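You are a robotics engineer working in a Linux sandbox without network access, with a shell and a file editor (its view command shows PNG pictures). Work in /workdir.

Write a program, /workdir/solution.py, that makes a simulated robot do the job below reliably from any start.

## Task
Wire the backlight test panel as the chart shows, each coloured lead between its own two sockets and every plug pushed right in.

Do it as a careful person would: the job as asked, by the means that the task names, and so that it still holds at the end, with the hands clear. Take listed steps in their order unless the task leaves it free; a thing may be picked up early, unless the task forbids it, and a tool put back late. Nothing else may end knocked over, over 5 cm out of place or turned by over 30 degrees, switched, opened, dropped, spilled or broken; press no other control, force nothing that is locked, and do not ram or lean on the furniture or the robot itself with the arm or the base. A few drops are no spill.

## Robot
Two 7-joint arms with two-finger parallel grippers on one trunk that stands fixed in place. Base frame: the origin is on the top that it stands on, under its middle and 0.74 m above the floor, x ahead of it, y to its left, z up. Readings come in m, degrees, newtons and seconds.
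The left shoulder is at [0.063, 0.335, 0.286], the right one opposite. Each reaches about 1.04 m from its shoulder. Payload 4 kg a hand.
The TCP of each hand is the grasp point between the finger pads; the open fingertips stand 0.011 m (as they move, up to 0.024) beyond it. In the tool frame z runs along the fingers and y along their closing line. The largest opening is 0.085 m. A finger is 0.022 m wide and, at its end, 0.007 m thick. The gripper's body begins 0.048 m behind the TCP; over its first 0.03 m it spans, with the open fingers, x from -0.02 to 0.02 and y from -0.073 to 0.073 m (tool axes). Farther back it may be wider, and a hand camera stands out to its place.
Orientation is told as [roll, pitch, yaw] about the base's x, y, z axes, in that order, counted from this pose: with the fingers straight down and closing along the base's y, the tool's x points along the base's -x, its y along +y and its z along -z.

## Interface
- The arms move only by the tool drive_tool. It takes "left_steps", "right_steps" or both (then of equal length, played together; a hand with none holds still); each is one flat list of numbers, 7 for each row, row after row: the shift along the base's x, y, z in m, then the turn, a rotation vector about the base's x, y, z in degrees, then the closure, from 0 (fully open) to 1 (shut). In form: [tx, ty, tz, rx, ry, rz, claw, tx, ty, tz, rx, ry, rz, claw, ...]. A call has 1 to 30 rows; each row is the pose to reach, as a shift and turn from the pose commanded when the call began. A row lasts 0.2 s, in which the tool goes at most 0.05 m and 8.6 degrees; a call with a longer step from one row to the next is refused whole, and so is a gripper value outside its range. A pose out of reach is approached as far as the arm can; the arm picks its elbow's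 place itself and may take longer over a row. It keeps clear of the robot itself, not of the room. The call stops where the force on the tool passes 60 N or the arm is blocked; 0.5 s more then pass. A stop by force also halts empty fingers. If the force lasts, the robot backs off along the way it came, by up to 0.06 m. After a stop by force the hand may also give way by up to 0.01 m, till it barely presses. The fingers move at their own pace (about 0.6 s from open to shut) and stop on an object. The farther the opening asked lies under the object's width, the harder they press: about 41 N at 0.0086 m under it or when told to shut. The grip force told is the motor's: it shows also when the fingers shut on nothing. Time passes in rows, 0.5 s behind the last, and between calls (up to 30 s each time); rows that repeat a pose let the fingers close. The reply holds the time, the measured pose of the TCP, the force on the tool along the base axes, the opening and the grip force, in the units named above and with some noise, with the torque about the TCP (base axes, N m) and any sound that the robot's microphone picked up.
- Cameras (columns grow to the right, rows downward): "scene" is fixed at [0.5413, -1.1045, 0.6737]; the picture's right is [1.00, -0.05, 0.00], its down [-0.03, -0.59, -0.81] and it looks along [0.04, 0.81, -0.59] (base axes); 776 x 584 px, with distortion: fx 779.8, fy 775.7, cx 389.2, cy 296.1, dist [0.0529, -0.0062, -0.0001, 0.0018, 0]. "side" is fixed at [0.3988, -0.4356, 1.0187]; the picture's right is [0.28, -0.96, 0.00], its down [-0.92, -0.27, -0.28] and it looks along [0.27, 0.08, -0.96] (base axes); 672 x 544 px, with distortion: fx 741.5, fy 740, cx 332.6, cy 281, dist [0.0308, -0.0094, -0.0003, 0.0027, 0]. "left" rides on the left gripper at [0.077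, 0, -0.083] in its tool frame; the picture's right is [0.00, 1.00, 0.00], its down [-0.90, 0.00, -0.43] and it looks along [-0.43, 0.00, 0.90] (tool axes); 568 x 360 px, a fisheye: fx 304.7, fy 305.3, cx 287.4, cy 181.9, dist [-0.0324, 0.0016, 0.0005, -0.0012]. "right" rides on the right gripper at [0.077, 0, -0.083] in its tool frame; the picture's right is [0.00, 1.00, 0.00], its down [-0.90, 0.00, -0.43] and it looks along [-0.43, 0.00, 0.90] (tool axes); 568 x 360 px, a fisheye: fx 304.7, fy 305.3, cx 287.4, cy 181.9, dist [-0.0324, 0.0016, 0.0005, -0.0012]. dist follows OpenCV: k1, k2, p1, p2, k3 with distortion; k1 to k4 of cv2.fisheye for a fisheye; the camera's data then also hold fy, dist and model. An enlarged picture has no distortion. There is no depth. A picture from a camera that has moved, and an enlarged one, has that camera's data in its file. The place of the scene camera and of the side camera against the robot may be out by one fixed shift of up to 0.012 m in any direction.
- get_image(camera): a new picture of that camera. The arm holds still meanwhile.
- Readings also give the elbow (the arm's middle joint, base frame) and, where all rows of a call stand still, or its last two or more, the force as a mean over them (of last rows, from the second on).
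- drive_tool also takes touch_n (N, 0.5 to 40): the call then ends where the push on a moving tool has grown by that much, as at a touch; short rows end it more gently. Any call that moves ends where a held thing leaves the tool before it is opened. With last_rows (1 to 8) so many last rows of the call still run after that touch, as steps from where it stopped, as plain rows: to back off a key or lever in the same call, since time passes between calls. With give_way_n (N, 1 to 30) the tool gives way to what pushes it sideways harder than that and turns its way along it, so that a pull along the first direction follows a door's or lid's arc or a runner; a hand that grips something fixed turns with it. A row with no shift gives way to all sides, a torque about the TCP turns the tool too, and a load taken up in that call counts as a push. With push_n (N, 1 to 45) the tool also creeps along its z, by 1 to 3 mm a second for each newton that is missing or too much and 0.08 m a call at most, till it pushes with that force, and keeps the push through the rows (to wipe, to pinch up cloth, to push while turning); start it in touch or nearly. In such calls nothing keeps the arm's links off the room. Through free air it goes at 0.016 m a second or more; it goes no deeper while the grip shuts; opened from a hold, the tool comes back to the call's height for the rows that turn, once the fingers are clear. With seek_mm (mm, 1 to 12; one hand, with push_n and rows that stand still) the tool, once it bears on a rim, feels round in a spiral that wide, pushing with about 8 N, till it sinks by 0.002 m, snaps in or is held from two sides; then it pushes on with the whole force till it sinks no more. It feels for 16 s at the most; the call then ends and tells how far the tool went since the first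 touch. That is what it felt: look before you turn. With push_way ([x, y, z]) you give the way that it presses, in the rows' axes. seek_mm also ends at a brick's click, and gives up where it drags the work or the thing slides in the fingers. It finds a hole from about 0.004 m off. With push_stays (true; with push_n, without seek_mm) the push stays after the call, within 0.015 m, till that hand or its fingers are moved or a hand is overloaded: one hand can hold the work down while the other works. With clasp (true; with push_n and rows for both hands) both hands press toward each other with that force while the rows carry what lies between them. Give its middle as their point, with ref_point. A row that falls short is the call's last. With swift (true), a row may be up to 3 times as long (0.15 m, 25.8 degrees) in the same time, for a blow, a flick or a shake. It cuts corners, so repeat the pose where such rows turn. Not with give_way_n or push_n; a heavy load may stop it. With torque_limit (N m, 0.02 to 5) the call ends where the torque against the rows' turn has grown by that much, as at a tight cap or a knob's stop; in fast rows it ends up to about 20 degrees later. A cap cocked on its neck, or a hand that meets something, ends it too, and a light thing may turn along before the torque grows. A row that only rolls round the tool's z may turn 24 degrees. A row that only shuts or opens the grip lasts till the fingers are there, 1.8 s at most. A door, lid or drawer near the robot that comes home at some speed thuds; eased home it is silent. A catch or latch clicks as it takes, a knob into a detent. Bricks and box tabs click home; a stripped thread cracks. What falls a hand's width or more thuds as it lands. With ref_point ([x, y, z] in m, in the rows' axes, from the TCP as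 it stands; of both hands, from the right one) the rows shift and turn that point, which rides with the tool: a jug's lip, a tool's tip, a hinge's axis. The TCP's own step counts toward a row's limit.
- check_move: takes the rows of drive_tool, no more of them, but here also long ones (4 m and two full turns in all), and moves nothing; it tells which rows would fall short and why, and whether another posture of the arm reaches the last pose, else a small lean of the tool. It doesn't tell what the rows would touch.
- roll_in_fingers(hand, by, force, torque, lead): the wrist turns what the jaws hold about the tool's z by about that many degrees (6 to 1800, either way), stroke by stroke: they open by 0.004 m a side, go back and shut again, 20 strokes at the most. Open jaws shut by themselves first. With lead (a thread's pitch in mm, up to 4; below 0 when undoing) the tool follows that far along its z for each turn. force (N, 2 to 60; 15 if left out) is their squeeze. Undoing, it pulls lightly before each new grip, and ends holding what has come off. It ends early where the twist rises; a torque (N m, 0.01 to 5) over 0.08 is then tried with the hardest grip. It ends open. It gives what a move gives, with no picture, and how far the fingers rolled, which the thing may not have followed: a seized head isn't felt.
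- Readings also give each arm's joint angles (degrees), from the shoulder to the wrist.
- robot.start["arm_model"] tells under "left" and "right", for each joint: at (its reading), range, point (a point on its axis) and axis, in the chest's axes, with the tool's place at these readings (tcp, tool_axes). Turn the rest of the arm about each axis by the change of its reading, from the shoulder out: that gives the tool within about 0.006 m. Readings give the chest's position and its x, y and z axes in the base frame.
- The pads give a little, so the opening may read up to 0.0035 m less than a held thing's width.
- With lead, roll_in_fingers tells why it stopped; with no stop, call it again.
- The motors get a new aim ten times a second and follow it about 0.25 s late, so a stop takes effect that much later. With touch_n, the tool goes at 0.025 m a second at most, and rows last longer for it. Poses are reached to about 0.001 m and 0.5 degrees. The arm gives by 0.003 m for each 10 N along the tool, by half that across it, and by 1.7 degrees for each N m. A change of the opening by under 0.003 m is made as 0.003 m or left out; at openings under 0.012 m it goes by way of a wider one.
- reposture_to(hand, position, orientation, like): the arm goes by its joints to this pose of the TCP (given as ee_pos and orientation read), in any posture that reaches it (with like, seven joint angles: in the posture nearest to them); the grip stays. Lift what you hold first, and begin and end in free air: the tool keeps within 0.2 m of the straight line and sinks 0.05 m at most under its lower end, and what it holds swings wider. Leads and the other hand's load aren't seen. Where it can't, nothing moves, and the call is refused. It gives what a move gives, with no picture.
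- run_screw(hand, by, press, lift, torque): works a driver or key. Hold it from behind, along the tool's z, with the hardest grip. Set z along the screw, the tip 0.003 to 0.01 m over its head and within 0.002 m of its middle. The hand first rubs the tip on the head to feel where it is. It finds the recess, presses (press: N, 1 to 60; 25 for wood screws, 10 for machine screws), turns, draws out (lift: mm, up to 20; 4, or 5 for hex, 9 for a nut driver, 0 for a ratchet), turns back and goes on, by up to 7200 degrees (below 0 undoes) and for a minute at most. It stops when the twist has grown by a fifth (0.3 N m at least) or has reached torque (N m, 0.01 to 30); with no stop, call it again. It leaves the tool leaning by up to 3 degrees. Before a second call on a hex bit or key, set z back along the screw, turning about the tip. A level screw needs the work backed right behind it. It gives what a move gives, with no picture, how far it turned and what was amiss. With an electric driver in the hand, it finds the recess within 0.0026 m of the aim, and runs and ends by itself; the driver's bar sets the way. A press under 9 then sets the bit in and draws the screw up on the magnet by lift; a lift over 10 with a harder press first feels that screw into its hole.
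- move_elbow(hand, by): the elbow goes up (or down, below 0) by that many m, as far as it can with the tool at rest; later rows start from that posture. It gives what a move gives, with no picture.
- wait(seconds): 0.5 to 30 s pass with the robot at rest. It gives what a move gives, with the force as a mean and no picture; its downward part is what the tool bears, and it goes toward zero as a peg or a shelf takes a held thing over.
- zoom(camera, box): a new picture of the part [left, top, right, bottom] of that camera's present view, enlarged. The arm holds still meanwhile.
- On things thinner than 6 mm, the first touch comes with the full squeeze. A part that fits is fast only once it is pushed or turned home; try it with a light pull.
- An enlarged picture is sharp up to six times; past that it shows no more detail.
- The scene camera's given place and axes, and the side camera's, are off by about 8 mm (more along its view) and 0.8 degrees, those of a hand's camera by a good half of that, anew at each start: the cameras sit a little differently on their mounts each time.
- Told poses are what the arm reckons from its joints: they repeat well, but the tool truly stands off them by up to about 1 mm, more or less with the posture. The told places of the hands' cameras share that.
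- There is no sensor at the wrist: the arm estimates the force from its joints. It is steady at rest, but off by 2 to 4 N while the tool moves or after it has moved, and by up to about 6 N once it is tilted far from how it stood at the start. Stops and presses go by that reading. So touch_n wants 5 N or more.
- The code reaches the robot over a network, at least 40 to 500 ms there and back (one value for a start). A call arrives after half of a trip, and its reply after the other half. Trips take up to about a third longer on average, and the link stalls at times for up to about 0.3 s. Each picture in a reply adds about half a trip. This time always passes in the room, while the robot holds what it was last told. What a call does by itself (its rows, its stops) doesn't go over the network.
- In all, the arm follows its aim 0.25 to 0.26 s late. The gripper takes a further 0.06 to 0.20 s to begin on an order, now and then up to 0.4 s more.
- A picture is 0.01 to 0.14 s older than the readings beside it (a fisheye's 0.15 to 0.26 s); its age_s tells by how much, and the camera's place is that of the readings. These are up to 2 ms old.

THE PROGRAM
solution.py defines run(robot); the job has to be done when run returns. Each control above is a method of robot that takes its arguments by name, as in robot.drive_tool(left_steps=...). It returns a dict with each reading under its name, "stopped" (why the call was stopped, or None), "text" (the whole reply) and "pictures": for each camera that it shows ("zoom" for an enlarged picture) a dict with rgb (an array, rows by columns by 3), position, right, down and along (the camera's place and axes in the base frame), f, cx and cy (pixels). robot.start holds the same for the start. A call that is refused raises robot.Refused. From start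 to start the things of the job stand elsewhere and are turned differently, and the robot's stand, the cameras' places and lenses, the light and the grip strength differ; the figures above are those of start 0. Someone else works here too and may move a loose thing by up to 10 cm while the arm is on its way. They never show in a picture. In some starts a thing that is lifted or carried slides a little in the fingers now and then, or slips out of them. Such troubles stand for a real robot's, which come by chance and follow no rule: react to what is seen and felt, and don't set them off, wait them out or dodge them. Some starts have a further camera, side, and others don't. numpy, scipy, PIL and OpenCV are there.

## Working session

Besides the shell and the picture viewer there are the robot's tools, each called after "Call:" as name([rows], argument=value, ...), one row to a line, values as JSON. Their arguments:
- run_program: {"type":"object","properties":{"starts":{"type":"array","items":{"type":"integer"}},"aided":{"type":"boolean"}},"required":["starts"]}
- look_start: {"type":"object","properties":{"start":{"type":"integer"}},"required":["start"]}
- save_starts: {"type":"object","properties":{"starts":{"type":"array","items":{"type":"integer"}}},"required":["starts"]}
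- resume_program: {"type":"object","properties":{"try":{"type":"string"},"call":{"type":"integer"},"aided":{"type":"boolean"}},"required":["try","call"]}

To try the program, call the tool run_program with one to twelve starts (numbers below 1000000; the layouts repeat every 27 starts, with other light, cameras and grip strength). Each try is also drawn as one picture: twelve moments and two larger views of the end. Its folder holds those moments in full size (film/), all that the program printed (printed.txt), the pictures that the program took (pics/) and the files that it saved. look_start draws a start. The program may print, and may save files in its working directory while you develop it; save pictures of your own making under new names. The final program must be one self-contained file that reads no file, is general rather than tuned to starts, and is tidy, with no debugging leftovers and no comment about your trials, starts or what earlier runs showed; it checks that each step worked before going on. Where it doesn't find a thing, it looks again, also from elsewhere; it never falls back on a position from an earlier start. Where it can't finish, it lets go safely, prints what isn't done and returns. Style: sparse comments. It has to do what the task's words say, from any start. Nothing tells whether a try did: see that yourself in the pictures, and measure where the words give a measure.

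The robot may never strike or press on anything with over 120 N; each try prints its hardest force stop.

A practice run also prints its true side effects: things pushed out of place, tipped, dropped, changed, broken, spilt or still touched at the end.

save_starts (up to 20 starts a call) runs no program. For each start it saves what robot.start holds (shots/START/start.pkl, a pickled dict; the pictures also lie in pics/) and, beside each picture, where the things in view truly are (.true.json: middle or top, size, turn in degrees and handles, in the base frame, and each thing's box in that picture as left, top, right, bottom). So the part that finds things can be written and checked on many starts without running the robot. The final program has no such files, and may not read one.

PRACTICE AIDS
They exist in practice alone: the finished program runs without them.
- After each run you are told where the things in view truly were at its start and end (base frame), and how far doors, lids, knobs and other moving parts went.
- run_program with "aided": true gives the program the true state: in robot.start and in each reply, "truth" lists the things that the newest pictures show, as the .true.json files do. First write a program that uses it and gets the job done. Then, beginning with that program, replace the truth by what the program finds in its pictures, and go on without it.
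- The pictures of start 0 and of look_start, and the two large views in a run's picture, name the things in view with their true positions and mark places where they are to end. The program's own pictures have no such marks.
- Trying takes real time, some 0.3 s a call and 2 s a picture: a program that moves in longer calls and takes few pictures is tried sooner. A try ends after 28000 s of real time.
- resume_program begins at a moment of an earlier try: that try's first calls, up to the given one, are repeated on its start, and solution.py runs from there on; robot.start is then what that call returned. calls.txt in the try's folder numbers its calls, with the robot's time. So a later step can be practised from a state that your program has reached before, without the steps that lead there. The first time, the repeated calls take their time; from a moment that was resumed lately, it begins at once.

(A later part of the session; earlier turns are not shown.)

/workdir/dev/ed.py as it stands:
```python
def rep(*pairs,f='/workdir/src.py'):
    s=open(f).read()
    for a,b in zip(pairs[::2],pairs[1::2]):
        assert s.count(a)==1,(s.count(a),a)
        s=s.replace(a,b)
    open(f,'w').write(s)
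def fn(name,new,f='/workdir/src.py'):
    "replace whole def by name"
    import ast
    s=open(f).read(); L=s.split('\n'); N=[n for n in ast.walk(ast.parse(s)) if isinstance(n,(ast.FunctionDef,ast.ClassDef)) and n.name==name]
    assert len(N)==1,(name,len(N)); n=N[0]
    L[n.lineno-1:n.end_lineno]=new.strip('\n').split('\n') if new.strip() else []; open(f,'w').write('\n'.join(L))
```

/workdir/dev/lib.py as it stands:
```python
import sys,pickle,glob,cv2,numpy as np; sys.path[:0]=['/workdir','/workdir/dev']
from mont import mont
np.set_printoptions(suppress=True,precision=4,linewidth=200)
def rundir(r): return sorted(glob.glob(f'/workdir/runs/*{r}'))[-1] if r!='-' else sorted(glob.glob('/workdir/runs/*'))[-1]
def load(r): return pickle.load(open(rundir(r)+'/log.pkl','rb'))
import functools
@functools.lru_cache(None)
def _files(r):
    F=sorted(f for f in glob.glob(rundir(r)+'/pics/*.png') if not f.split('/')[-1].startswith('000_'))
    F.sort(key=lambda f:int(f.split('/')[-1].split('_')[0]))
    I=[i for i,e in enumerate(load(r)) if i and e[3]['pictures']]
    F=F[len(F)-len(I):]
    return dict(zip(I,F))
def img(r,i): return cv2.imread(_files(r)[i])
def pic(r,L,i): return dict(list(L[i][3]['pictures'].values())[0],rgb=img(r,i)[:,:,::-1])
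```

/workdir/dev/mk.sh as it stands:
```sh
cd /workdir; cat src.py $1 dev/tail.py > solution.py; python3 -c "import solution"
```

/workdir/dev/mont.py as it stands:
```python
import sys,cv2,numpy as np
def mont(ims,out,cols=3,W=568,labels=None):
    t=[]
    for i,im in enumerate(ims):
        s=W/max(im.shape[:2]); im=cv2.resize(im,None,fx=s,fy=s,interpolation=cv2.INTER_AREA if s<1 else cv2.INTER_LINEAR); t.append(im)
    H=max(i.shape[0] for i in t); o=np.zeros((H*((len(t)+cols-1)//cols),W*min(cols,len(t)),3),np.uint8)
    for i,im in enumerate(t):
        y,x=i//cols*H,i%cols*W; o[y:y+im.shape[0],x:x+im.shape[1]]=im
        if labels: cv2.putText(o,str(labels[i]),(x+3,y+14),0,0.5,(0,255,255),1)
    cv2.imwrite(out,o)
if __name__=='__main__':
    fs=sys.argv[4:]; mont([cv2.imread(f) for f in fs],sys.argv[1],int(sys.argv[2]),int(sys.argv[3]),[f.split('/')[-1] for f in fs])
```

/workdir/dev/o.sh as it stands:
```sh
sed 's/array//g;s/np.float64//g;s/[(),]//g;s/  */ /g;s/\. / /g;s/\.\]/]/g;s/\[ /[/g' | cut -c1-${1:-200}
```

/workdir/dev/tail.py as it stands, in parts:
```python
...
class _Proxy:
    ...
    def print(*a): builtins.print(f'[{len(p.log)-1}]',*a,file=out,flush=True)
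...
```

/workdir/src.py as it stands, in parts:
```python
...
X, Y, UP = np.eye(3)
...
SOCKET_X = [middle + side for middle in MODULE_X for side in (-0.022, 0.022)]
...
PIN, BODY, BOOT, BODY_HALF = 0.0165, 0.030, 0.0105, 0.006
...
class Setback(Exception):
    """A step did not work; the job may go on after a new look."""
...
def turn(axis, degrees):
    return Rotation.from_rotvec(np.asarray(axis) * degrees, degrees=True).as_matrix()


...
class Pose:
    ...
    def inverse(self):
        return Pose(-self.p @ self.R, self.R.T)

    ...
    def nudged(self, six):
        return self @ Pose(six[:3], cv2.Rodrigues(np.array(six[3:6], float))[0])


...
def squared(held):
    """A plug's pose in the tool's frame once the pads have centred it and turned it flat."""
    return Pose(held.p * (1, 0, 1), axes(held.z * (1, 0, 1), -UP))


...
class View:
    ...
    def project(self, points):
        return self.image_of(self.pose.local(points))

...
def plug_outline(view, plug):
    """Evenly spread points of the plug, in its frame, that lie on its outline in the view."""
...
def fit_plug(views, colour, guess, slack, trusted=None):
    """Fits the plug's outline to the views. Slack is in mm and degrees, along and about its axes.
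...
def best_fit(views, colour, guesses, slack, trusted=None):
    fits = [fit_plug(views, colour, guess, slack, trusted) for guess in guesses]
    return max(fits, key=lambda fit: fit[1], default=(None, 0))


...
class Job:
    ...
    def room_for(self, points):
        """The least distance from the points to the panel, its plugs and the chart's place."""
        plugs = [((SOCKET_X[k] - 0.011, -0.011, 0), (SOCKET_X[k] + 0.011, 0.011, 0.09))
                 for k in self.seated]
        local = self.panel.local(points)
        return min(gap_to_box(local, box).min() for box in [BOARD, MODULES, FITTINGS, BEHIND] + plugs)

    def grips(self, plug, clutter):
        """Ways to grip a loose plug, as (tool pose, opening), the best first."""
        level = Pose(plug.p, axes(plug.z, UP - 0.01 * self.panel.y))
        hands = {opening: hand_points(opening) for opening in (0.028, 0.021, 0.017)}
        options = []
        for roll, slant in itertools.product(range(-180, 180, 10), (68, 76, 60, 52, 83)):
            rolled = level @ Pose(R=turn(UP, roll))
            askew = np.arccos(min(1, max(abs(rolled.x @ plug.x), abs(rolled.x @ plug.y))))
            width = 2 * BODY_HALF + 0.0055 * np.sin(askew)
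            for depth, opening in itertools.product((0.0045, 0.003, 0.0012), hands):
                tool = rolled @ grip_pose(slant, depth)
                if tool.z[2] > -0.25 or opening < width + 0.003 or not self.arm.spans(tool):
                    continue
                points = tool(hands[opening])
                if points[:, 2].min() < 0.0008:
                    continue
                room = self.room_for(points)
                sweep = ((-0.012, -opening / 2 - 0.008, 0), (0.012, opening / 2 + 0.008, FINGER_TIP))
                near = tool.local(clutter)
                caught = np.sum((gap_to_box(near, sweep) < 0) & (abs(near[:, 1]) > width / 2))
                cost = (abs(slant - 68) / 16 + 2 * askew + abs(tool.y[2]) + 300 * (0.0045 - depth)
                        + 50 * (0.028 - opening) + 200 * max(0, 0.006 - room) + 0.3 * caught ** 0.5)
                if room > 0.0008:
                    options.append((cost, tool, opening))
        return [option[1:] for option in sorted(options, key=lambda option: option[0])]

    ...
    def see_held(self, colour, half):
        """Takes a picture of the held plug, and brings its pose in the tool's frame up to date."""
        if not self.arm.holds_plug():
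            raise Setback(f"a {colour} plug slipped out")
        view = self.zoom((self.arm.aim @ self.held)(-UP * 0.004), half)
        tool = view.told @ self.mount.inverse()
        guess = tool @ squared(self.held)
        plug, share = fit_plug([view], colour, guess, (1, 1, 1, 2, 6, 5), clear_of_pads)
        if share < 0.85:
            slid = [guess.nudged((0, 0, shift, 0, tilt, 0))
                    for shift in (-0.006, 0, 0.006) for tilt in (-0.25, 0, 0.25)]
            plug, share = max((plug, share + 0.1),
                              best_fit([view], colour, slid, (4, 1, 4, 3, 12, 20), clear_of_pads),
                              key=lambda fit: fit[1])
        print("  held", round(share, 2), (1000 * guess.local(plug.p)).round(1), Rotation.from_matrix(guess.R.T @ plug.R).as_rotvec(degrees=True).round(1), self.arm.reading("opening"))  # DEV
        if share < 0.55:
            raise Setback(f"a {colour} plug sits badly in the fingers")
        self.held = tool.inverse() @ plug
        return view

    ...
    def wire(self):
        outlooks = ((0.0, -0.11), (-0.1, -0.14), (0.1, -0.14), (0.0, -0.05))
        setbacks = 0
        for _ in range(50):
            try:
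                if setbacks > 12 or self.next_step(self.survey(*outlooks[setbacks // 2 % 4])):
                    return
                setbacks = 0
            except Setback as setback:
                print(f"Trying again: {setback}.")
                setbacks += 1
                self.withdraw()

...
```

View /workdir/out/a.jpg

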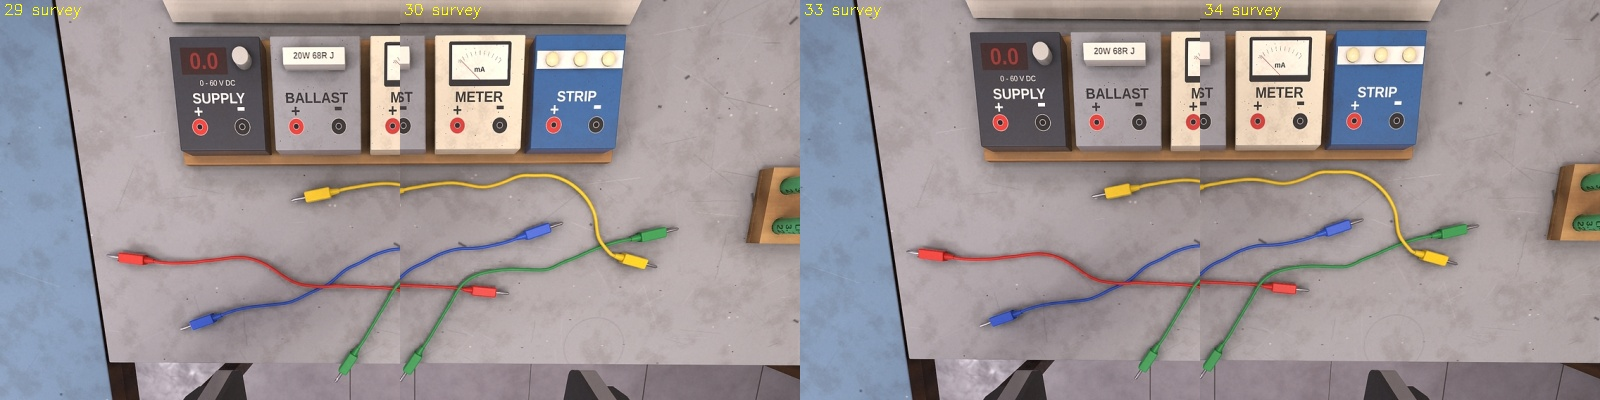

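```bash
cd /workdir; cd dev; cat > t18.py <<'E'
from lib import *
import src
from src import *
def back(v):
    if isinstance(v, tuple) and v and isinstance(v[0], str) and v[0][0] == '#':
        if v[0] == '#Pose': return Pose(v[1], np.array(v[2]))
        if v[0] == '#arr': return np.array(v[1])
        return back(v[1])
    if isinstance(v, (list, tuple)): return type(v)(back(x) for x in v)
    if isinstance(v, dict): return {k: back(x) for k, x in v.items()}
    return v
def cases(runs):
    for r in runs:
        for d in sorted(glob.glob(f'/workdir/runs/{r}*')):
            d=d.split('/')[-1]; L=load(d); S=pickle.load(open(rundir(d)+'/states.pkl','rb'))
            for i,(n,t,k,q) in enumerate(L):
                if n=='zoom' and t.endswith('see_held'):
                    st=back(S[i-1]); view=View(pic(d,L,i),st['mount_error'],st['white'])
                    tool=view.told@st['mount'].inverse(); guess=tool@squared(st['held'])
                    T=[x for x in q.get('truth',[]) if 'plug' in x['name']]
                    if not T: continue
                    x=min(T,key=lambda x:np.linalg.norm(x['centre']-guess.p))
                    if np.linalg.norm(x['centre']-guess.p)<.03: yield d,i,view,guess,x['name'].split()[0],np.array(x['centre']),tool
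def draw(view,*plugs):
    im=np.ascontiguousarray(view.rgb[:,:,::-1].astype(np.uint8))
    for p,c in zip(plugs,[(255,0,255),(255,255,0),(0,0,0)]):
        for px in view.project(p(np.vstack([plug_outline(view,p),[(0,0,z) for z in np.linspace(0,PIN,8)]]))): cv2.circle(im,tuple(int(v) for v in px),2,c,-1)
    return im
if __name__=='__main__':
    ims=[];labs=[];n=0
    for d,i,view,guess,colour,true,tool in cases(sys.argv[1:]):
        plug, share = fit_plug([view], colour, guess, (1, 1, 1, 2, 6, 5), clear_of_pads)
        e=1000*guess.R.T@(plug((0,0,-.012))-true); n+=1
        if share<.85 or np.linalg.norm(e)>2.5:
            slid = [guess.nudged((0, 0, shift, 0, tilt, 0)) for shift in (-0.006, 0, 0.006) for tilt in (-0.25, 0, 0.25)]
            p2,s2=best_fit([view], colour, slid, (4, 1, 4, 3, 12, 20), clear_of_pads)
            print(d,i,colour,'guess',(1000*guess.R.T@(guess((0,0,-.012))-true)).round(1),round(share,2),e.round(1),round(s2,2),(1000*guess.R.T@(p2((0,0,-.012))-true)).round(1))
            ims.append(draw(view,plug,p2)); labs.append(f'{d[-7:]} {i}')
    print(n); mont(ims[:12],'/workdir/out/a.jpg',4,380,labs[:12])
E
python3 t18.py 015 021 | sh o.sh
```

```text
015_start8 189 red guess [0.6 1.1 -0 ] 0.84 [0.5 0.3 0.1] 0.89 [-1.3 0.4 2.5]
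015_start8 290 green guess [-0.9 0.7 2.1] 1.0 [-0.2 -0.2 2.6] 1.0 [1 -0.1 0.9]
015_start8 292 green guess [-1 0.7 2.6] 0.98 [-0.9 -0.2 2.7] 1.0 [-1.6 -0.2 3.7]
021_start33 137 yellow guess [2.5 0.6 1.4] 0.52 [0.9 1 0 ] 0.71 [0.1 0.8 9.8]
021_start33 139 yellow guess [2.7 0.4 9.8] 0.65 [2.6 0.7 10 ] 0.73 [2.3 0.7 10.7]
021_start34 247 yellow guess [0.5 0.4 -0.2] 0.61 [-0.2 0.1 -1.1] 0.75 [2.9 -0 -6.3]
021_start34 249 yellow guess [3.5 -0.4 -6.6] 0.37 [3.6 -1.2 -7 ] 0.55 [2.4 -0.5 0.6]
021_start34 290 yellow guess [0.3 0.1 1.1] 0.5 [-0.2 0.8 0.9] 1.0 [1.1 -0 -2 ]
021_start34 292 yellow guess [1.1 0.4 -2.2] 0.36 [1.5 1 -2 ] 1.0 [-2.3 0.2 4.6]
108
```

View /workdir/out/a.jpg

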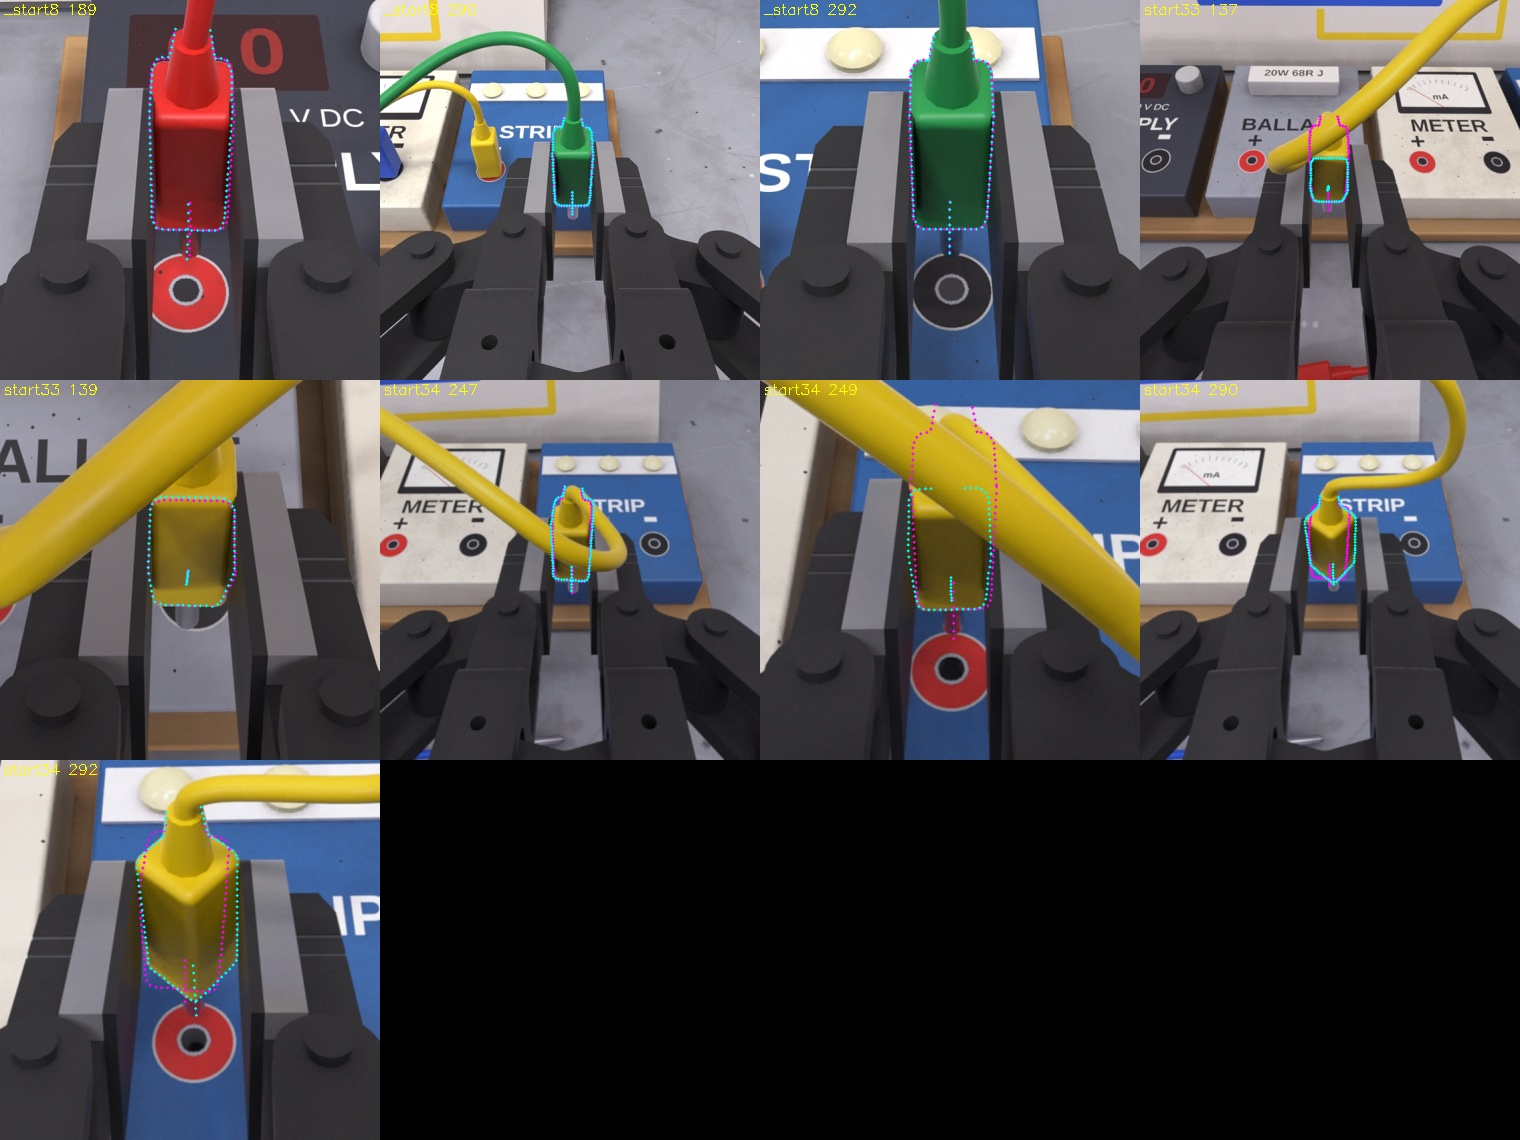

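```bash
cd /workdir/dev && cat > e_.py <<'E'
from ed import *
rep('''        plug, share = fit_plug([view], colour, guess, (1, 1, 1, 2, 6, 5), clear_of_pads)
        if share < 0.85:
            slid = [guess.nudged((0, 0, shift, 0, tilt, 0))
                    for shift in (-0.006, 0, 0.006) for tilt in (-0.25, 0, 0.25)]
            plug, share = max((plug, share + 0.1),
                              best_fit([view], colour, slid, (4, 1, 4, 3, 12, 20), clear_of_pads),
                              key=lambda fit: fit[1])
''','''        rolled = [guess @ Pose(R=turn(UP, roll)) for roll in (-20, 20, 45)]
        slid = [guess.nudged((0, 0, shift, 0, tilt, 0))
                for shift in (-0.006, 0, 0.006) for tilt in (-0.25, 0, 0.25)]
        tight, loose = (1, 1, 1, 2, 6, 5), (3, 1, 3, 3, 12, 20)
        plug, share = fit_plug([view], colour, guess, tight, clear_of_pads)
        for guesses, slack in ((rolled, tight), (slid, loose)):
            if share < 0.8:
                other = best_fit([view], colour, guesses, slack, clear_of_pads)
                if other[1] > max(0.82, share + 0.1):
                    plug, share = other
''','if share < 0.55:\n            raise Setback(f"a {colour} plug sits','if share < 0.45:\n            raise Setback(f"a {colour} plug sits',
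'''        plugs = [((SOCKET_X[k] - 0.011, -0.011, 0), (SOCKET_X[k] + 0.011, 0.011, 0.09))
                 for k in self.seated]
''','''        plugs = [((SOCKET_X[k] - half, -half, 0), (SOCKET_X[k] + half, half, top))
                 for k in self.seated for half, top in ((0.011, 0.074), (0.006, 0.088))]
''',
'itertools.product((0.0045, 0.003, 0.0012), hands)','itertools.product((0.0045, 0.003, 0.0012, -0.0005), hands)')
E
python3 e_.py; cd ..; sh dev/mk.sh
```

```text
(no output)
```

Call:
run_program(starts=[36,37,38,39,40,41,42,43,44], aided=true)

```text
start 36: the program ran to its end; ended at 969 s after 685 calls; force stops 0; side effects: none; picture: runs/026_start36/film.png
truly, at the start (base frame, m): red patch lead middle [0.589, -0.406, 0.003]; red banana plug middle [0.461, -0.299, 0.006], turned -24.0 degrees; red banana plug middle [0.696, -0.542, 0.006], turned -20.0 degrees; yellow patch lead middle [0.585, -0.291, 0.003]; yellow banana plug middle [0.458, -0.182, 0.006], turned 43.0 degrees; yellow banana plug middle [0.703, -0.405, 0.006], turned 47.0 degrees; green patch lead middle [0.515, -0.331, 0.003]; green banana plug middle [0.403, -0.195, 0.006], turned 64.0 degrees; green banana plug middle [0.639, -0.454, 0.006], turned -40.0 degrees; blue patch lead middle [0.565, -0.28, 0.004]; blue banana plug middle [0.474, -0.126, 0.006], turned 77.0 degrees; blue banana plug middle [0.66, -0.432, 0.006], turned 143.0 degrees
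truly, at the end (base frame, m): red patch lead middle [0.61, -0.233, 0.067]; red banana plug middle [0.562, -0.17, 0.054], turned 43.0 degrees; red banana plug middle [0.632, -0.241, 0.054], turned -136.0 degrees; yellow patch lead middle [0.727, -0.302, 0.138]; yellow banana plug middle [0.663, -0.273, 0.054], turned 137.0 degrees; yellow banana plug middle [0.772, -0.384, 0.054], turned -137.0 degrees; green patch lead middle [0.65, -0.279, 0.072]; green banana plug middle [0.702, -0.313, 0.054], turned -46.0 degrees; green banana plug middle [0.682, -0.349, 0.006], turned -135.0 degrees; blue patch lead middle [0.686, -0.266, 0.129]; blue banana plug middle [0.593, -0.201, 0.054], turned 44.0 degrees; blue banana plug middle [0.733, -0.344, 0.054], turned -135.0 degrees; green lithium cell middle [0.906, -0.654, 0.038], turned -70.0 degrees; green lithium cell middle [0.937, -0.623, 0.038], turned -33.0 degrees; green lithium cell middle [0.931, -0.68, 0.038], turned -46.0 degrees; green lithium cell middle [0.962, -0.648, 0.038], turned -59.0 degrees

start 37: the program ran to its end; ended at 1101 s after 685 calls; force stops 0; side effects: none; picture: runs/026_start37/film.png
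truly, at the start (base frame, m): red patch lead middle [0.511, -0.441, 0.004]; red banana plug middle [0.385, -0.32, 0.006], turned -133.0 degrees; red banana plug middle [0.641, -0.559, 0.006], turned 95.0 degrees; yellow patch lead middle [0.646, -0.413, 0.003]; yellow banana plug middle [0.518, -0.288, 0.006], turned 154.0 degrees; yellow banana plug middle [0.773, -0.538, 0.006], turned 160.0 degrees; green patch lead middle [0.575, -0.537, 0.004]; green banana plug middle [0.443, -0.422, 0.006], turned 113.0 degrees; green banana plug middle [0.701, -0.659, 0.006], turned -128.0 degrees; blue patch lead middle [0.593, -0.474, 0.003]; blue banana plug middle [0.465, -0.349, 0.006], turned 160.0 degrees; blue banana plug middle [0.72, -0.599, 0.006], turned 168.0 degrees; backlight test panel middle [0.711, -0.342, 0.028], turned -46.0 degrees; wiring chart middle [0.85, -0.228, 0.133], turned -46.0 degrees
truly, at the end (base frame, m): red patch lead middle [0.605, -0.296, 0.065]; red banana plug middle [0.569, -0.24, 0.054], turned 43.0 degrees; red banana plug middle [0.639, -0.311, 0.054], turned -142.0 degrees; yellow patch lead middle [0.74, -0.401, 0.073]; yellow banana plug middle [0.67, -0.343, 0.054], turned 42.0 degrees; yellow banana plug middle [0.779, -0.455, 0.054], turned -138.0 degrees; green patch lead middle [0.773, -0.431, 0.141]; green banana plug middle [0.709, -0.383, 0.054], turned 43.0 degrees; green banana plug middle [0.809, -0.486, 0.054], turned 134.0 degrees; blue patch lead middle [0.693, -0.336, 0.129]; blue banana plug middle [0.6, -0.271, 0.054], turned 47.0 degrees; blue banana plug middle [0.74, -0.414, 0.054], turned 139.0 degrees; green lithium cell middle [0.906, -0.725, 0.038], turned -70.0 degrees; green lithium cell middle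 [0.937, -0.694, 0.038], turned -33.0 degrees; green lithium cell middle [0.931, -0.75, 0.038], turned -46.0 degrees; green lithium cell middle [0.962, -0.719, 0.038], turned -59.0 degrees

start 38: the program ran to its end; ended at 736 s after 521 calls; force stops 0; side effects: none; picture: runs/026_start38/film.png
truly, at the start (base frame, m): red patch lead middle [0.513, -0.414, 0.003]; red banana plug middle [0.391, -0.284, 0.006], turned 119.0 degrees; red banana plug middle [0.635, -0.545, 0.006], turned 124.0 degrees; yellow patch lead middle [0.609, -0.355, 0.003]; yellow banana plug middle [0.483, -0.229, 0.006], turned 153.0 degrees; yellow banana plug middle [0.734, -0.482, 0.006], turned 160.0 degrees; green patch lead middle [0.504, -0.517, 0.003]; green banana plug middle [0.373, -0.396, 0.006], turned 123.0 degrees; green banana plug middle [0.634, -0.639, 0.006], turned 119.0 degrees; blue patch lead middle [0.652, -0.452, 0.003]; blue banana plug middle [0.519, -0.332, 0.006], turned 162.0 degrees; blue banana plug middle [0.784, -0.572, 0.006], turned 170.0 degrees
truly, at the end (base frame, m): red patch lead middle [0.645, -0.268, 0.138]; red banana plug middle [0.575, -0.242, 0.054], turned 47.0 degrees; red banana plug middle [0.646, -0.313, 0.054], turned 135.0 degrees; yellow patch lead middle [0.687, -0.371, 0.054]; yellow banana plug middle [0.677, -0.344, 0.057], turned 45.0 degrees; yellow banana plug middle [0.744, -0.469, 0.006], turned 80.0 degrees; green patch lead middle [0.762, -0.41, 0.137]; green banana plug middle [0.716, -0.384, 0.054], turned 135.0 degrees; green banana plug middle [0.818, -0.486, 0.054], turned -134.0 degrees; blue patch lead middle [0.697, -0.328, 0.131]; blue banana plug middle [0.606, -0.274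, 0.054], turned 45.0 degrees; blue banana plug middle [0.747, -0.415, 0.054], turned -135.0 degrees; backlight test panel middle [0.718, -0.343, 0.028], turned -45.0 degrees; wiring chart middle [0.837, -0.224, 0.133], turned -45.0 degrees; green lithium cell middle [0.937, -0.694, 0.038], turned -33.0 degrees; green lithium cell middle [0.906, -0.725, 0.038], turned -70.0 degrees

start 39: the program ran to its end; ended at 483 s after 311 calls; force stops 0; side effects: none; picture: runs/026_start39/film.png
truly, at the start (base frame, m): red patch lead middle [0.505, -0.406, 0.003]; red banana plug middle [0.406, -0.258, 0.006], turned 108.0 degrees; red banana plug middle [0.6, -0.556, 0.006], turned 108.0 degrees; yellow patch lead middle [0.631, -0.408, 0.003]; yellow banana plug middle [0.505, -0.282, 0.006], turned 153.0 degrees; yellow banana plug middle [0.757, -0.534, 0.006], turned 160.0 degrees; green patch lead middle [0.601, -0.512, 0.003]; green banana plug middle [0.478, -0.382, 0.006], turned 120.0 degrees; green banana plug middle [0.719, -0.646, 0.006], turned 119.0 degrees; blue patch lead middle [0.678, -0.509, 0.003]; blue banana plug middle [0.552, -0.383, 0.006], turned 159.0 degrees; blue banana plug middle [0.804, -0.635, 0.006], turned 167.0 degrees
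truly, at the end (base frame, m): red patch lead middle [0.638, -0.301, 0.085]; red banana plug middle [0.568, -0.259, 0.054], turned 45.0 degrees; red banana plug middle [0.639, -0.329, 0.054], turned -135.0 degrees; yellow patch lead middle [0.73, -0.413, 0.081]; yellow banana plug middle [0.671, -0.36, 0.054], turned 46.0 degrees; yellow banana plug middle [0.782, -0.469, 0.054], turned -134.0 degrees; green patch lead middle [0.76, -0.42, 0.133]; green banana plug middle [0.71, -0.399, 0.054], turned 135.0 degrees; green banana plug middle [0.813, -0.5, 0.054], turned -136.0 degrees; blue patch lead middle [0.689, -0.347, 0.134]; blue banana plug middle [0.599, -0.289, 0.054], turned 45.0 degrees; blue banana plug middle [0.742, -0.43, 0.054], turned -134.0 degrees; green lithium cell middle [0.906, -0.725, 0.038], turned -70.0 degrees; green lithium cell middle [0.937, -0.694, 0.038], turned -33.0 degrees; green lithium cell middle [0.931, -0.75, 0.038], turned -46.0 degrees; green lithium cell middle [0.962, -0.719, 0.038], turned -59.0 degrees

start 40: the program ran to its end; ended at 460 s after 340 calls; force stops 0; side effects: none; picture: runs/026_start40/film.png
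truly, at the start (base frame, m): red patch lead middle [0.651, -0.543, 0.003]; red banana plug middle [0.522, -0.42, 0.006], turned 89.0 degrees; red banana plug middle [0.779, -0.667, 0.006], turned 115.0 degrees; yellow patch lead middle [0.632, -0.415, 0.003]; yellow banana plug middle [0.505, -0.29, 0.006], turned 154.0 degrees; yellow banana plug middle [0.76, -0.54, 0.006], turned 160.0 degrees; green patch lead middle [0.469, -0.465, 0.003]; green banana plug middle [0.345, -0.337, 0.006], turned 120.0 degrees; green banana plug middle [0.594, -0.593, 0.006], turned 116.0 degrees; blue patch lead middle [0.552, -0.423, 0.003]; blue banana plug middle [0.414, -0.31, 0.006], turned 155.0 degrees; blue banana plug middle [0.689, -0.538, 0.006], turned 157.0 degrees
truly, at the end (base frame, m): red patch lead middle [0.638, -0.288, 0.138]; red banana plug middle [0.567, -0.263, 0.054], turned 41.0 degrees; red banana plug middle [0.639, -0.333, 0.054], turned 136.0 degrees; yellow patch lead middle [0.732, -0.411, 0.08]; yellow banana plug middle [0.67, -0.364, 0.054], turned 46.0 degrees; yellow banana plug middle [0.782, -0.473, 0.054], turned -134.0 degrees; green patch lead middle [0.749, -0.436, 0.095]; green banana plug middle [0.711, -0.403, 0.054], turned 136.0 degrees; green banana plug middle [0.813, -0.503, 0.054], turned -134.0 degrees; blue patch lead middle [0.684, -0.341, 0.13]; blue banana plug middle [0.599, -0.294, 0.054], turned 135.0 degrees; blue banana plug middle [0.742, -0.434, 0.054], turned -135.0 degrees; green lithium cell middle [0.906, -0.725, 0.038], turned -70.0 degrees; green lithium cell middle [0.937, -0.694, 0.038], turned -33.0 degrees; green lithium cell middle [0.931, -0.75, 0.038], turned -46.0 degrees; green lithium cell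 middle [0.962, -0.719, 0.038], turned -59.0 degrees

start 41: the program ran to its end; ended at 597 s after 382 calls; force stops 0; side effects: none; picture: runs/026_start41/film.png
truly, at the start (base frame, m): red patch lead middle [0.539, -0.355, 0.003]; red banana plug middle [0.411, -0.231, 0.006], turned 122.0 degrees; red banana plug middle [0.668, -0.479, 0.006], turned 127.0 degrees; yellow patch lead middle [0.582, -0.272, 0.003]; yellow banana plug middle [0.476, -0.128, 0.006], turned 145.0 degrees; yellow banana plug middle [0.687, -0.415, 0.006], turned 151.0 degrees; green patch lead middle [0.52, -0.465, 0.003]; green banana plug middle [0.393, -0.34, 0.006], turned 121.0 degrees; green banana plug middle [0.647, -0.591, 0.006], turned 117.0 degrees; blue patch lead middle [0.648, -0.447, 0.003]; blue banana plug middle [0.536, -0.308, 0.006], turned 153.0 degrees; blue banana plug middle [0.76, -0.587, 0.006], turned 161.0 degrees; wiring chart middle [0.837, -0.153, 0.133], turned -45.0 degrees; backlight test panel middle [0.714, -0.281, 0.028], turned -43.0 degrees
truly, at the end (base frame, m): red patch lead middle [0.651, -0.202, 0.098]; red banana plug middle [0.567, -0.186, 0.054], turned 49.0 degrees; red banana plug middle [0.641, -0.254, 0.054], turned 137.0 degrees; yellow patch lead middle [0.713, -0.314, 0.078]; yellow banana plug middle [0.673, -0.284, 0.054], turned 52.0 degrees; yellow banana plug middle [0.788, -0.389, 0.054], turned 49.0 degrees; green patch lead middle [0.759, -0.351, 0.141]; green banana plug middle [0.714, -0.322, 0.055], turned 143.0 degrees; green banana plug middle [0.82, -0.419, 0.054], turned -133.0 degrees; blue patch lead middle [0.694, -0.284, 0.091]; blue banana plug middle [0.599, -0.216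, 0.054], turned 44.0 degrees; blue banana plug middle [0.747, -0.352, 0.054], turned 137.0 degrees; green lithium cell middle [0.906, -0.654, 0.038], turned -70.0 degrees; green lithium cell middle [0.937, -0.623, 0.038], turned -33.0 degrees; green lithium cell middle [0.931, -0.68, 0.038], turned -46.0 degrees; green lithium cell middle [0.962, -0.648, 0.038], turned -59.0 degrees

start 42: the program ran to its end; ended at 468 s after 305 calls; force stops 0; side effects: none; picture: runs/026_start42/film.png
truly, at the start (base frame, m): red patch lead middle [0.611, -0.479, 0.003]; red banana plug middle [0.483, -0.355, 0.006], turned 122.0 degrees; red banana plug middle [0.739, -0.603, 0.006], turned 127.0 degrees; yellow patch lead middle [0.645, -0.363, 0.003]; yellow banana plug middle [0.513, -0.242, 0.006], turned 156.0 degrees; yellow banana plug middle [0.776, -0.484, 0.006], turned 162.0 degrees; green patch lead middle [0.519, -0.447, 0.003]; green banana plug middle [0.386, -0.327, 0.006], turned 124.0 degrees; green banana plug middle [0.652, -0.566, 0.006], turned 120.0 degrees; blue patch lead middle [0.636, -0.427, 0.003]; blue banana plug middle [0.514, -0.298, 0.006], turned 157.0 degrees; blue banana plug middle [0.758, -0.557, 0.006], turned 166.0 degrees; backlight test panel middle [0.699, -0.266, 0.028], turned -46.0 degrees
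truly, at the end (base frame, m): red patch lead middle [0.638, -0.201, 0.121]; red banana plug middle [0.559, -0.163, 0.054], turned 44.0 degrees; red banana plug middle [0.628, -0.235, 0.054], turned 133.0 degrees; yellow patch lead middle [0.734, -0.303, 0.139]; yellow banana plug middle [0.658, -0.267, 0.054], turned 44.0 degrees; yellow banana plug middle [0.766, -0.38, 0.054], turned -137.0 degrees; green patch lead middle [0.74, -0.337, 0.139]; green banana plug middle [0.697, -0.307, 0.054], turned 133.0 degrees; green banana plug middle [0.796, -0.412, 0.054], turned -136.0 degrees; blue patch lead middle [0.674, -0.251, 0.134]; blue banana plug middle [0.589, -0.194, 0.054], turned 44.0 degrees; blue banana plug middle [0.727, -0.339, 0.054], turned -136.0 degrees; green lithium cell middle [0.906, -0.654, 0.038], turned -70.0 degrees; green lithium cell middle [0.937, -0.623, 0.038], turned -33.0 degrees; green lithium cell middle [0.931, -0.68, 0.038], turned -46.0 degrees; backlight test panel middle [0.699, -0.266, 0.028], turned -46.0 degrees

start 43: the program ran to its end; ended at 404 s after 298 calls; force stops 0; side effects: none; picture: runs/026_start43/film.png
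truly, at the start (base frame, m): red patch lead middle [0.626, -0.492, 0.003]; red banana plug middle [0.483, -0.383, 0.006], turned -39.0 degrees; red banana plug middle [0.767, -0.604, 0.006], turned 116.0 degrees; yellow patch lead middle [0.611, -0.331, 0.003]; yellow banana plug middle [0.482, -0.207, 0.006], turned 155.0 degrees; yellow banana plug middle [0.739, -0.455, 0.006], turned 161.0 degrees; green patch lead middle [0.52, -0.403, 0.003]; green banana plug middle [0.402, -0.27, 0.006], turned 106.0 degrees; green banana plug middle [0.638, -0.537, 0.006], turned 46.0 degrees; blue patch lead middle [0.632, -0.435, 0.003]; blue banana plug middle [0.497, -0.318, 0.006], turned 163.0 degrees; blue banana plug middle [0.767, -0.551, 0.006], turned 171.0 degrees; backlight test panel middle [0.716, -0.283, 0.028], turned -46.0 degrees
truly, at the end (base frame, m): red patch lead middle [0.641, -0.207, 0.142]; red banana plug middle [0.576, -0.18, 0.054], turned 44.0 degrees; red banana plug middle [0.645, -0.252, 0.054], turned 134.0 degrees; yellow patch lead middle [0.738, -0.335, 0.078]; yellow banana plug middle [0.675, -0.284, 0.054], turned 44.0 degrees; yellow banana plug middle [0.783, -0.397, 0.054], turned -137.0 degrees; green patch lead middle [0.761, -0.35, 0.138]; green banana plug middle [0.714, -0.324, 0.054], turned 133.0 degrees; green banana plug middle [0.814, -0.428, 0.054], turned -136.0 degrees; blue patch lead middle [0.694, -0.267, 0.132]; blue banana plug middle [0.606, -0.212, 0.054], turned 44.0 degrees; blue banana plug middle [0.744, -0.356, 0.054], turned -137.0 degrees; green lithium cell middle [0.906, -0.654, 0.038], turned -70.0 degrees; green lithium cell middle [0.937, -0.623, 0.038], turned -33.0 degrees; green lithium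 cell middle [0.931, -0.68, 0.038], turned -46.0 degrees; green lithium cell middle [0.962, -0.648, 0.038], turned -59.0 degrees

start 44: the program ran to its end; ended at 463 s after 303 calls; force stops 0; side effects: none; picture: runs/026_start44/film.png
truly, at the start (base frame, m): red patch lead middle [0.563, -0.425, 0.003]; red banana plug middle [0.433, -0.303, 0.006], turned 123.0 degrees; red banana plug middle [0.693, -0.547, 0.006], turned 128.0 degrees; yellow patch lead middle [0.647, -0.363, 0.003]; yellow banana plug middle [0.521, -0.236, 0.006], turned 153.0 degrees; yellow banana plug middle [0.772, -0.49, 0.006], turned 160.0 degrees; green patch lead middle [0.524, -0.469, 0.003]; green banana plug middle [0.403, -0.337, 0.006], turned 119.0 degrees; green banana plug middle [0.645, -0.6, 0.006], turned 114.0 degrees; blue patch lead middle [0.562, -0.342, 0.003]; blue banana plug middle [0.416, -0.24, 0.006], turned 169.0 degrees; blue banana plug middle [0.709, -0.445, 0.006], turned 177.0 degrees
truly, at the end (base frame, m): red patch lead middle [0.63, -0.197, 0.141]; red banana plug middle [0.563, -0.168, 0.054], turned 44.0 degrees; red banana plug middle [0.631, -0.242, 0.054], turned 133.0 degrees; yellow patch lead middle [0.728, -0.306, 0.137]; yellow banana plug middle [0.661, -0.274, 0.054], turned 132.0 degrees; yellow banana plug middle [0.767, -0.389, 0.054], turned -138.0 degrees; green patch lead middle [0.74, -0.348, 0.14]; green banana plug middle [0.699, -0.316, 0.054], turned 132.0 degrees; green banana plug middle [0.796, -0.421, 0.054], turned -138.0 degrees; blue patch lead middle [0.675, -0.249, 0.127]; blue banana plug middle [0.593, -0.201, 0.054], turned 132.0 degrees; blue banana plug middle [0.729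, -0.348, 0.054], turned -139.0 degrees; green lithium cell middle [0.906, -0.654, 0.038], turned -70.0 degrees; green lithium cell middle [0.937, -0.623, 0.038], turned -33.0 degrees; green lithium cell middle [0.931, -0.68, 0.038], turned -46.0 degrees; backlight test panel middle [0.702, -0.275, 0.028], turned -47.0 degrees
```

```bash
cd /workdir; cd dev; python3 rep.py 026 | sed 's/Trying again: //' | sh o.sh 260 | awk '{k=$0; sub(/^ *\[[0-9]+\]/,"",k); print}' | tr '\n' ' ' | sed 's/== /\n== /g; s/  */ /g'
```

```text
== 026_start36 34:b1-0mm16N [67] free 0.0 ['yellow'] [81] turn 82 82 [82] turn 82 0 [83] draw [0.6265 0.926 -0.4 ] None [91] free 0.0 [] 95:b5-1mm24N 128:y60mm16N 160:y3 [172] the fingers missed a yellow plug. 179:y3-1mm18N 211:r0S0mm20N 244:r2-0mm21N [276] free 0.0 ['green'] [290] turn 30 30 [291] turn 30 0 [292] draw [0.5622 0.2896 0.5 ] None [300] free 0.001 ['green'] [314] turn 11 11 [315] turn 11 0 [316] draw [-0.2041 -0.78 -0.1 ] None [324] free 0.001 ['green'] [338] turn 10 10 [339] turn 10 0 [340] draw [0.2828 0.0031 -0.1 ] None [348] free -0.0 ['green'] [362] turn 9 9 [363] turn 9 0 [364] draw [0.3491 0.3579 0.8 ] None [372] free 0.0 ['green'] [386] turn 10 10 [387] turn 10 0 [388] draw [0.8468 0.1517 -0.1 ] None [396] free 0.0 ['green'] [410] turn 11 11 [411] turn 11 0 [412] draw [-0.8501 0.1315 -0.8 ] None [420] free 0.001 ['green'] [434] turn 10 10 [435] turn 10 0 [436] draw [0.634 0.2193 -1.1 ] None [444] free 0.001 ['green'] [458] turn 10 10 [459] turn 10 0 [460] draw [0.4032 1.7022 0.1 ] None 468:g7 [474] there is no room to grip a green plug. 478:g7 [492] a green plug has moved. 500:g4-1mm15N 532:g7 [541] there is no room to grip a green plug. 545:g7 [551] there is no room to grip a green plug. 555:g7 [561] there is no room to grip a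 green plug. 565:g7 [571] there is no room to grip a green plug. 575:g7 [587] there is no room to grip a green plug. 591:g7 [597] there is no room to grip a green plug. 601:g7 [607] there is no room to grip a green plug. 611:g7 [623] there is no room to grip a green plug. 627:g7 [633] there is no room to grip a green plug. 637:g7 [649] there is no room to grip a green plug. 653:g7 [659] there is no room to grip a green plug. 663:g7 [669] there is no room to grip a green plug. 673:g7 [685] there is no room to grip a green plug. [685] Not done: STRIP - has no plug. 
== 026_start37 34:b1-0mm23N 66:b5-0mm21N 99:y3-0mm19N 131:y6<slid 0.52 2mm 10d>S-0mm18N 169:r00mm20N 200:r2<slid 0.73 2mm 4d><slid 0.89 1mm 11d><nohole>-0mm31N [233] free 0.0 ['green'] [247] turn -22 -22 [249] turn -22 0 [250] draw [0.4541 3.0469 -0.6 ] None [258] free 0.0 ['green'] [272] turn 21 21 [273] turn 21 0 [274] draw [1.4623 1.6467 -0.9 ] None [282] free -0.0 ['green'] [296] turn 22 22 [297] turn 22 0 [298] draw [1.7326 2.4996 0.7 ] None [306] free 0.0 ['green'] [320] turn 25 25 [321] turn 25 0 [322] draw [2.3483 3.9932 -0.5 ] None [330] free 0.0 ['green'] [344] turn 24 24 [345] turn 24 0 [346] draw [0.9564 2.4177 -0.8 ] None [354] free -0.0 ['green'] [368] turn 26 26 [369] turn 26 0 [370] draw [1.032 2.0652 -1.3 ] None [378] free -0.0 ['green'] [392] turn 27 27 [393] turn 27 0 [394] draw [1.0267 2.3486 1.2 ] None [402] free 0.0 ['green'] [416] turn 23 23 [417] turn 23 0 [418] draw [1.8324 0.4498 0.4 ] None [426] free 0.0 ['green'] [440] turn 24 24 [441] turn 24 0 [442] draw [2.8592 2.9385 0.2 ] None [450] free 0.0 ['green'] [464] turn 23 23 [465] turn 23 0 [466] draw [1.4023 0.8681 0.5 ] None 474:g7S-1mm20N 509:g4-1mm23N i2[2.3] i2[2.32.6] i3[-0.0-0.2] i2[2.32.62.4] i3[-0.0-0.2-0.0]-3mm46N NOSNAP i5[1.2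] i4[0.30.4] i5[1.23.9] i4[0.30.40.1] i5[1.23.9None]-2mm43N NOSNAP i5[1.4] i5[1.4-2.1] i5[1.5] i4[0.30.4] i5[1.5None] i4[0.30.40.1] i5[1.5NoneNone] [685] All four leads are wired as the chart shows. 
== 026_start38 [18] Looking again: the views of the sockets disagree. [36] Looking again: the views of the sockets disagree. [54] Looking again: the views of the sockets disagree. [75] Looking again: the views of the sockets disagree. [94] Looking again: the views of the sockets disagree. 132:b5-0mm14N 164:b1-1mm18N 196:r0-1mm20N 228:r2-2mm16N 260:g7-1mm18N 294:g4-1mm22N 327:y3<nohole>1mm19N 359:y6 [365] there is no room to grip a yellow plug. 369:y6 [375] there is no room to grip a yellow plug. 379:y6 [391] a yellow plug is not where it was seen. 395:y6 [407] a yellow plug is not where it was seen. 411:y6 [417] there is no room to grip a yellow plug. 421:y6 [427] there is no room to grip a yellow plug. 431:y6 [437] there is no room to grip a yellow plug. 441:y6 [453] a yellow plug is not where it was seen. 457:y6 [463] there is no room to grip a yellow plug. 467:y6 [479] a yellow plug is not where it was seen. 483:y6 [495] a yellow plug is not where it was seen. 499:y6 [511] a yellow plug is not where it was seen. 515:y6 [521] there is no room to grip a yellow plug. [521] Not done: STRIP + has no plug. 
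== 026_start39 34:b5-1mm19N 67:b10mm15N 98:g7-0mm18N 131:g4-1mm18N 164:r01mm19N 197:r2-1mm19N 229:y3-1mm21N 262:y6-1mm16N i4[] i5[-0.4-0.8] [311] All four leads are wired as the chart shows. 
== 026_start40 34:b5-1mm21N 68:b1-0mm25N 100:r0<slid 0.95 7mm 5d>2mm44N NOSNAP i0[6.8] i0[6.8None] i0[6.8None5.7]-2mm15N 166:r2-1mm14N 197:y3-0mm19N 229:g7-1mm19N 262:y6-0mm18N 296:g4-0mm16N [340] All four leads are wired as the chart shows. 
== 026_start41 34:y3<slid 0.77 1mm 4d>0mm23N 68:y6-0mm22N 101:b1-0mm25N 133:b5-0mm17N 165:r00mm25N 197:r2-0mm22N 230:g7-0mm19N 263:g40mm26N i4[3.3] i4[3.33.5] i5[-0.5-0.6] i4[3.33.53.4] i5[-0.5-0.6-0.5]3mm23N i4[2.2] i4[2.22.7] i4[2.22.72.6]1mm28N [382] All four leads are wired as the chart shows. 
== 026_start42 34:y6-0mm23N 68:y3-0mm19N 100:b5-0mm18N 132:b10mm14N 163:r0-0mm24N 195:r2-0mm21N 227:g7-0mm20N 261:g4-0mm21N [305] All four leads are wired as the chart shows. 
== 026_start43 34:b51mm19N 66:b11mm19N 97:y31mm19N 128:y60mm14N 160:r0-0mm20N 191:r2-0mm20N 222:g70mm18N 254:g4-1mm20N [298] All four leads are wired as the chart shows. 
== 026_start44 34:b51mm20N 67:b10mm25N 99:r00mm18N 130:r20mm22N 162:y6-0mm22N 195:y3-0mm21N 227:g70mm21N 260:g4-0mm14N [303] All four leads are wired as the chart shows. 
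```

```bash
cd /workdir/dev; cat > sh2.py <<'E'
# sh2.py cols W run:idx,idx run:idx ...
from lib import *
ims=[];labs=[]
for a in sys.argv[3:]:
    r,I=a.split(':')
    for i in I.split(','): ims.append(img(r,int(i))); labs.append(f'{r[-7:]} {i}')
mont(ims,'/workdir/out/a.jpg',int(sys.argv[1]),int(sys.argv[2]),labs)
E
python3 sh2.py 4 400 026_start36:33,34,66,67,275,276,531,532 026_start37:232,233,257,258
```

```text
(no output)
```

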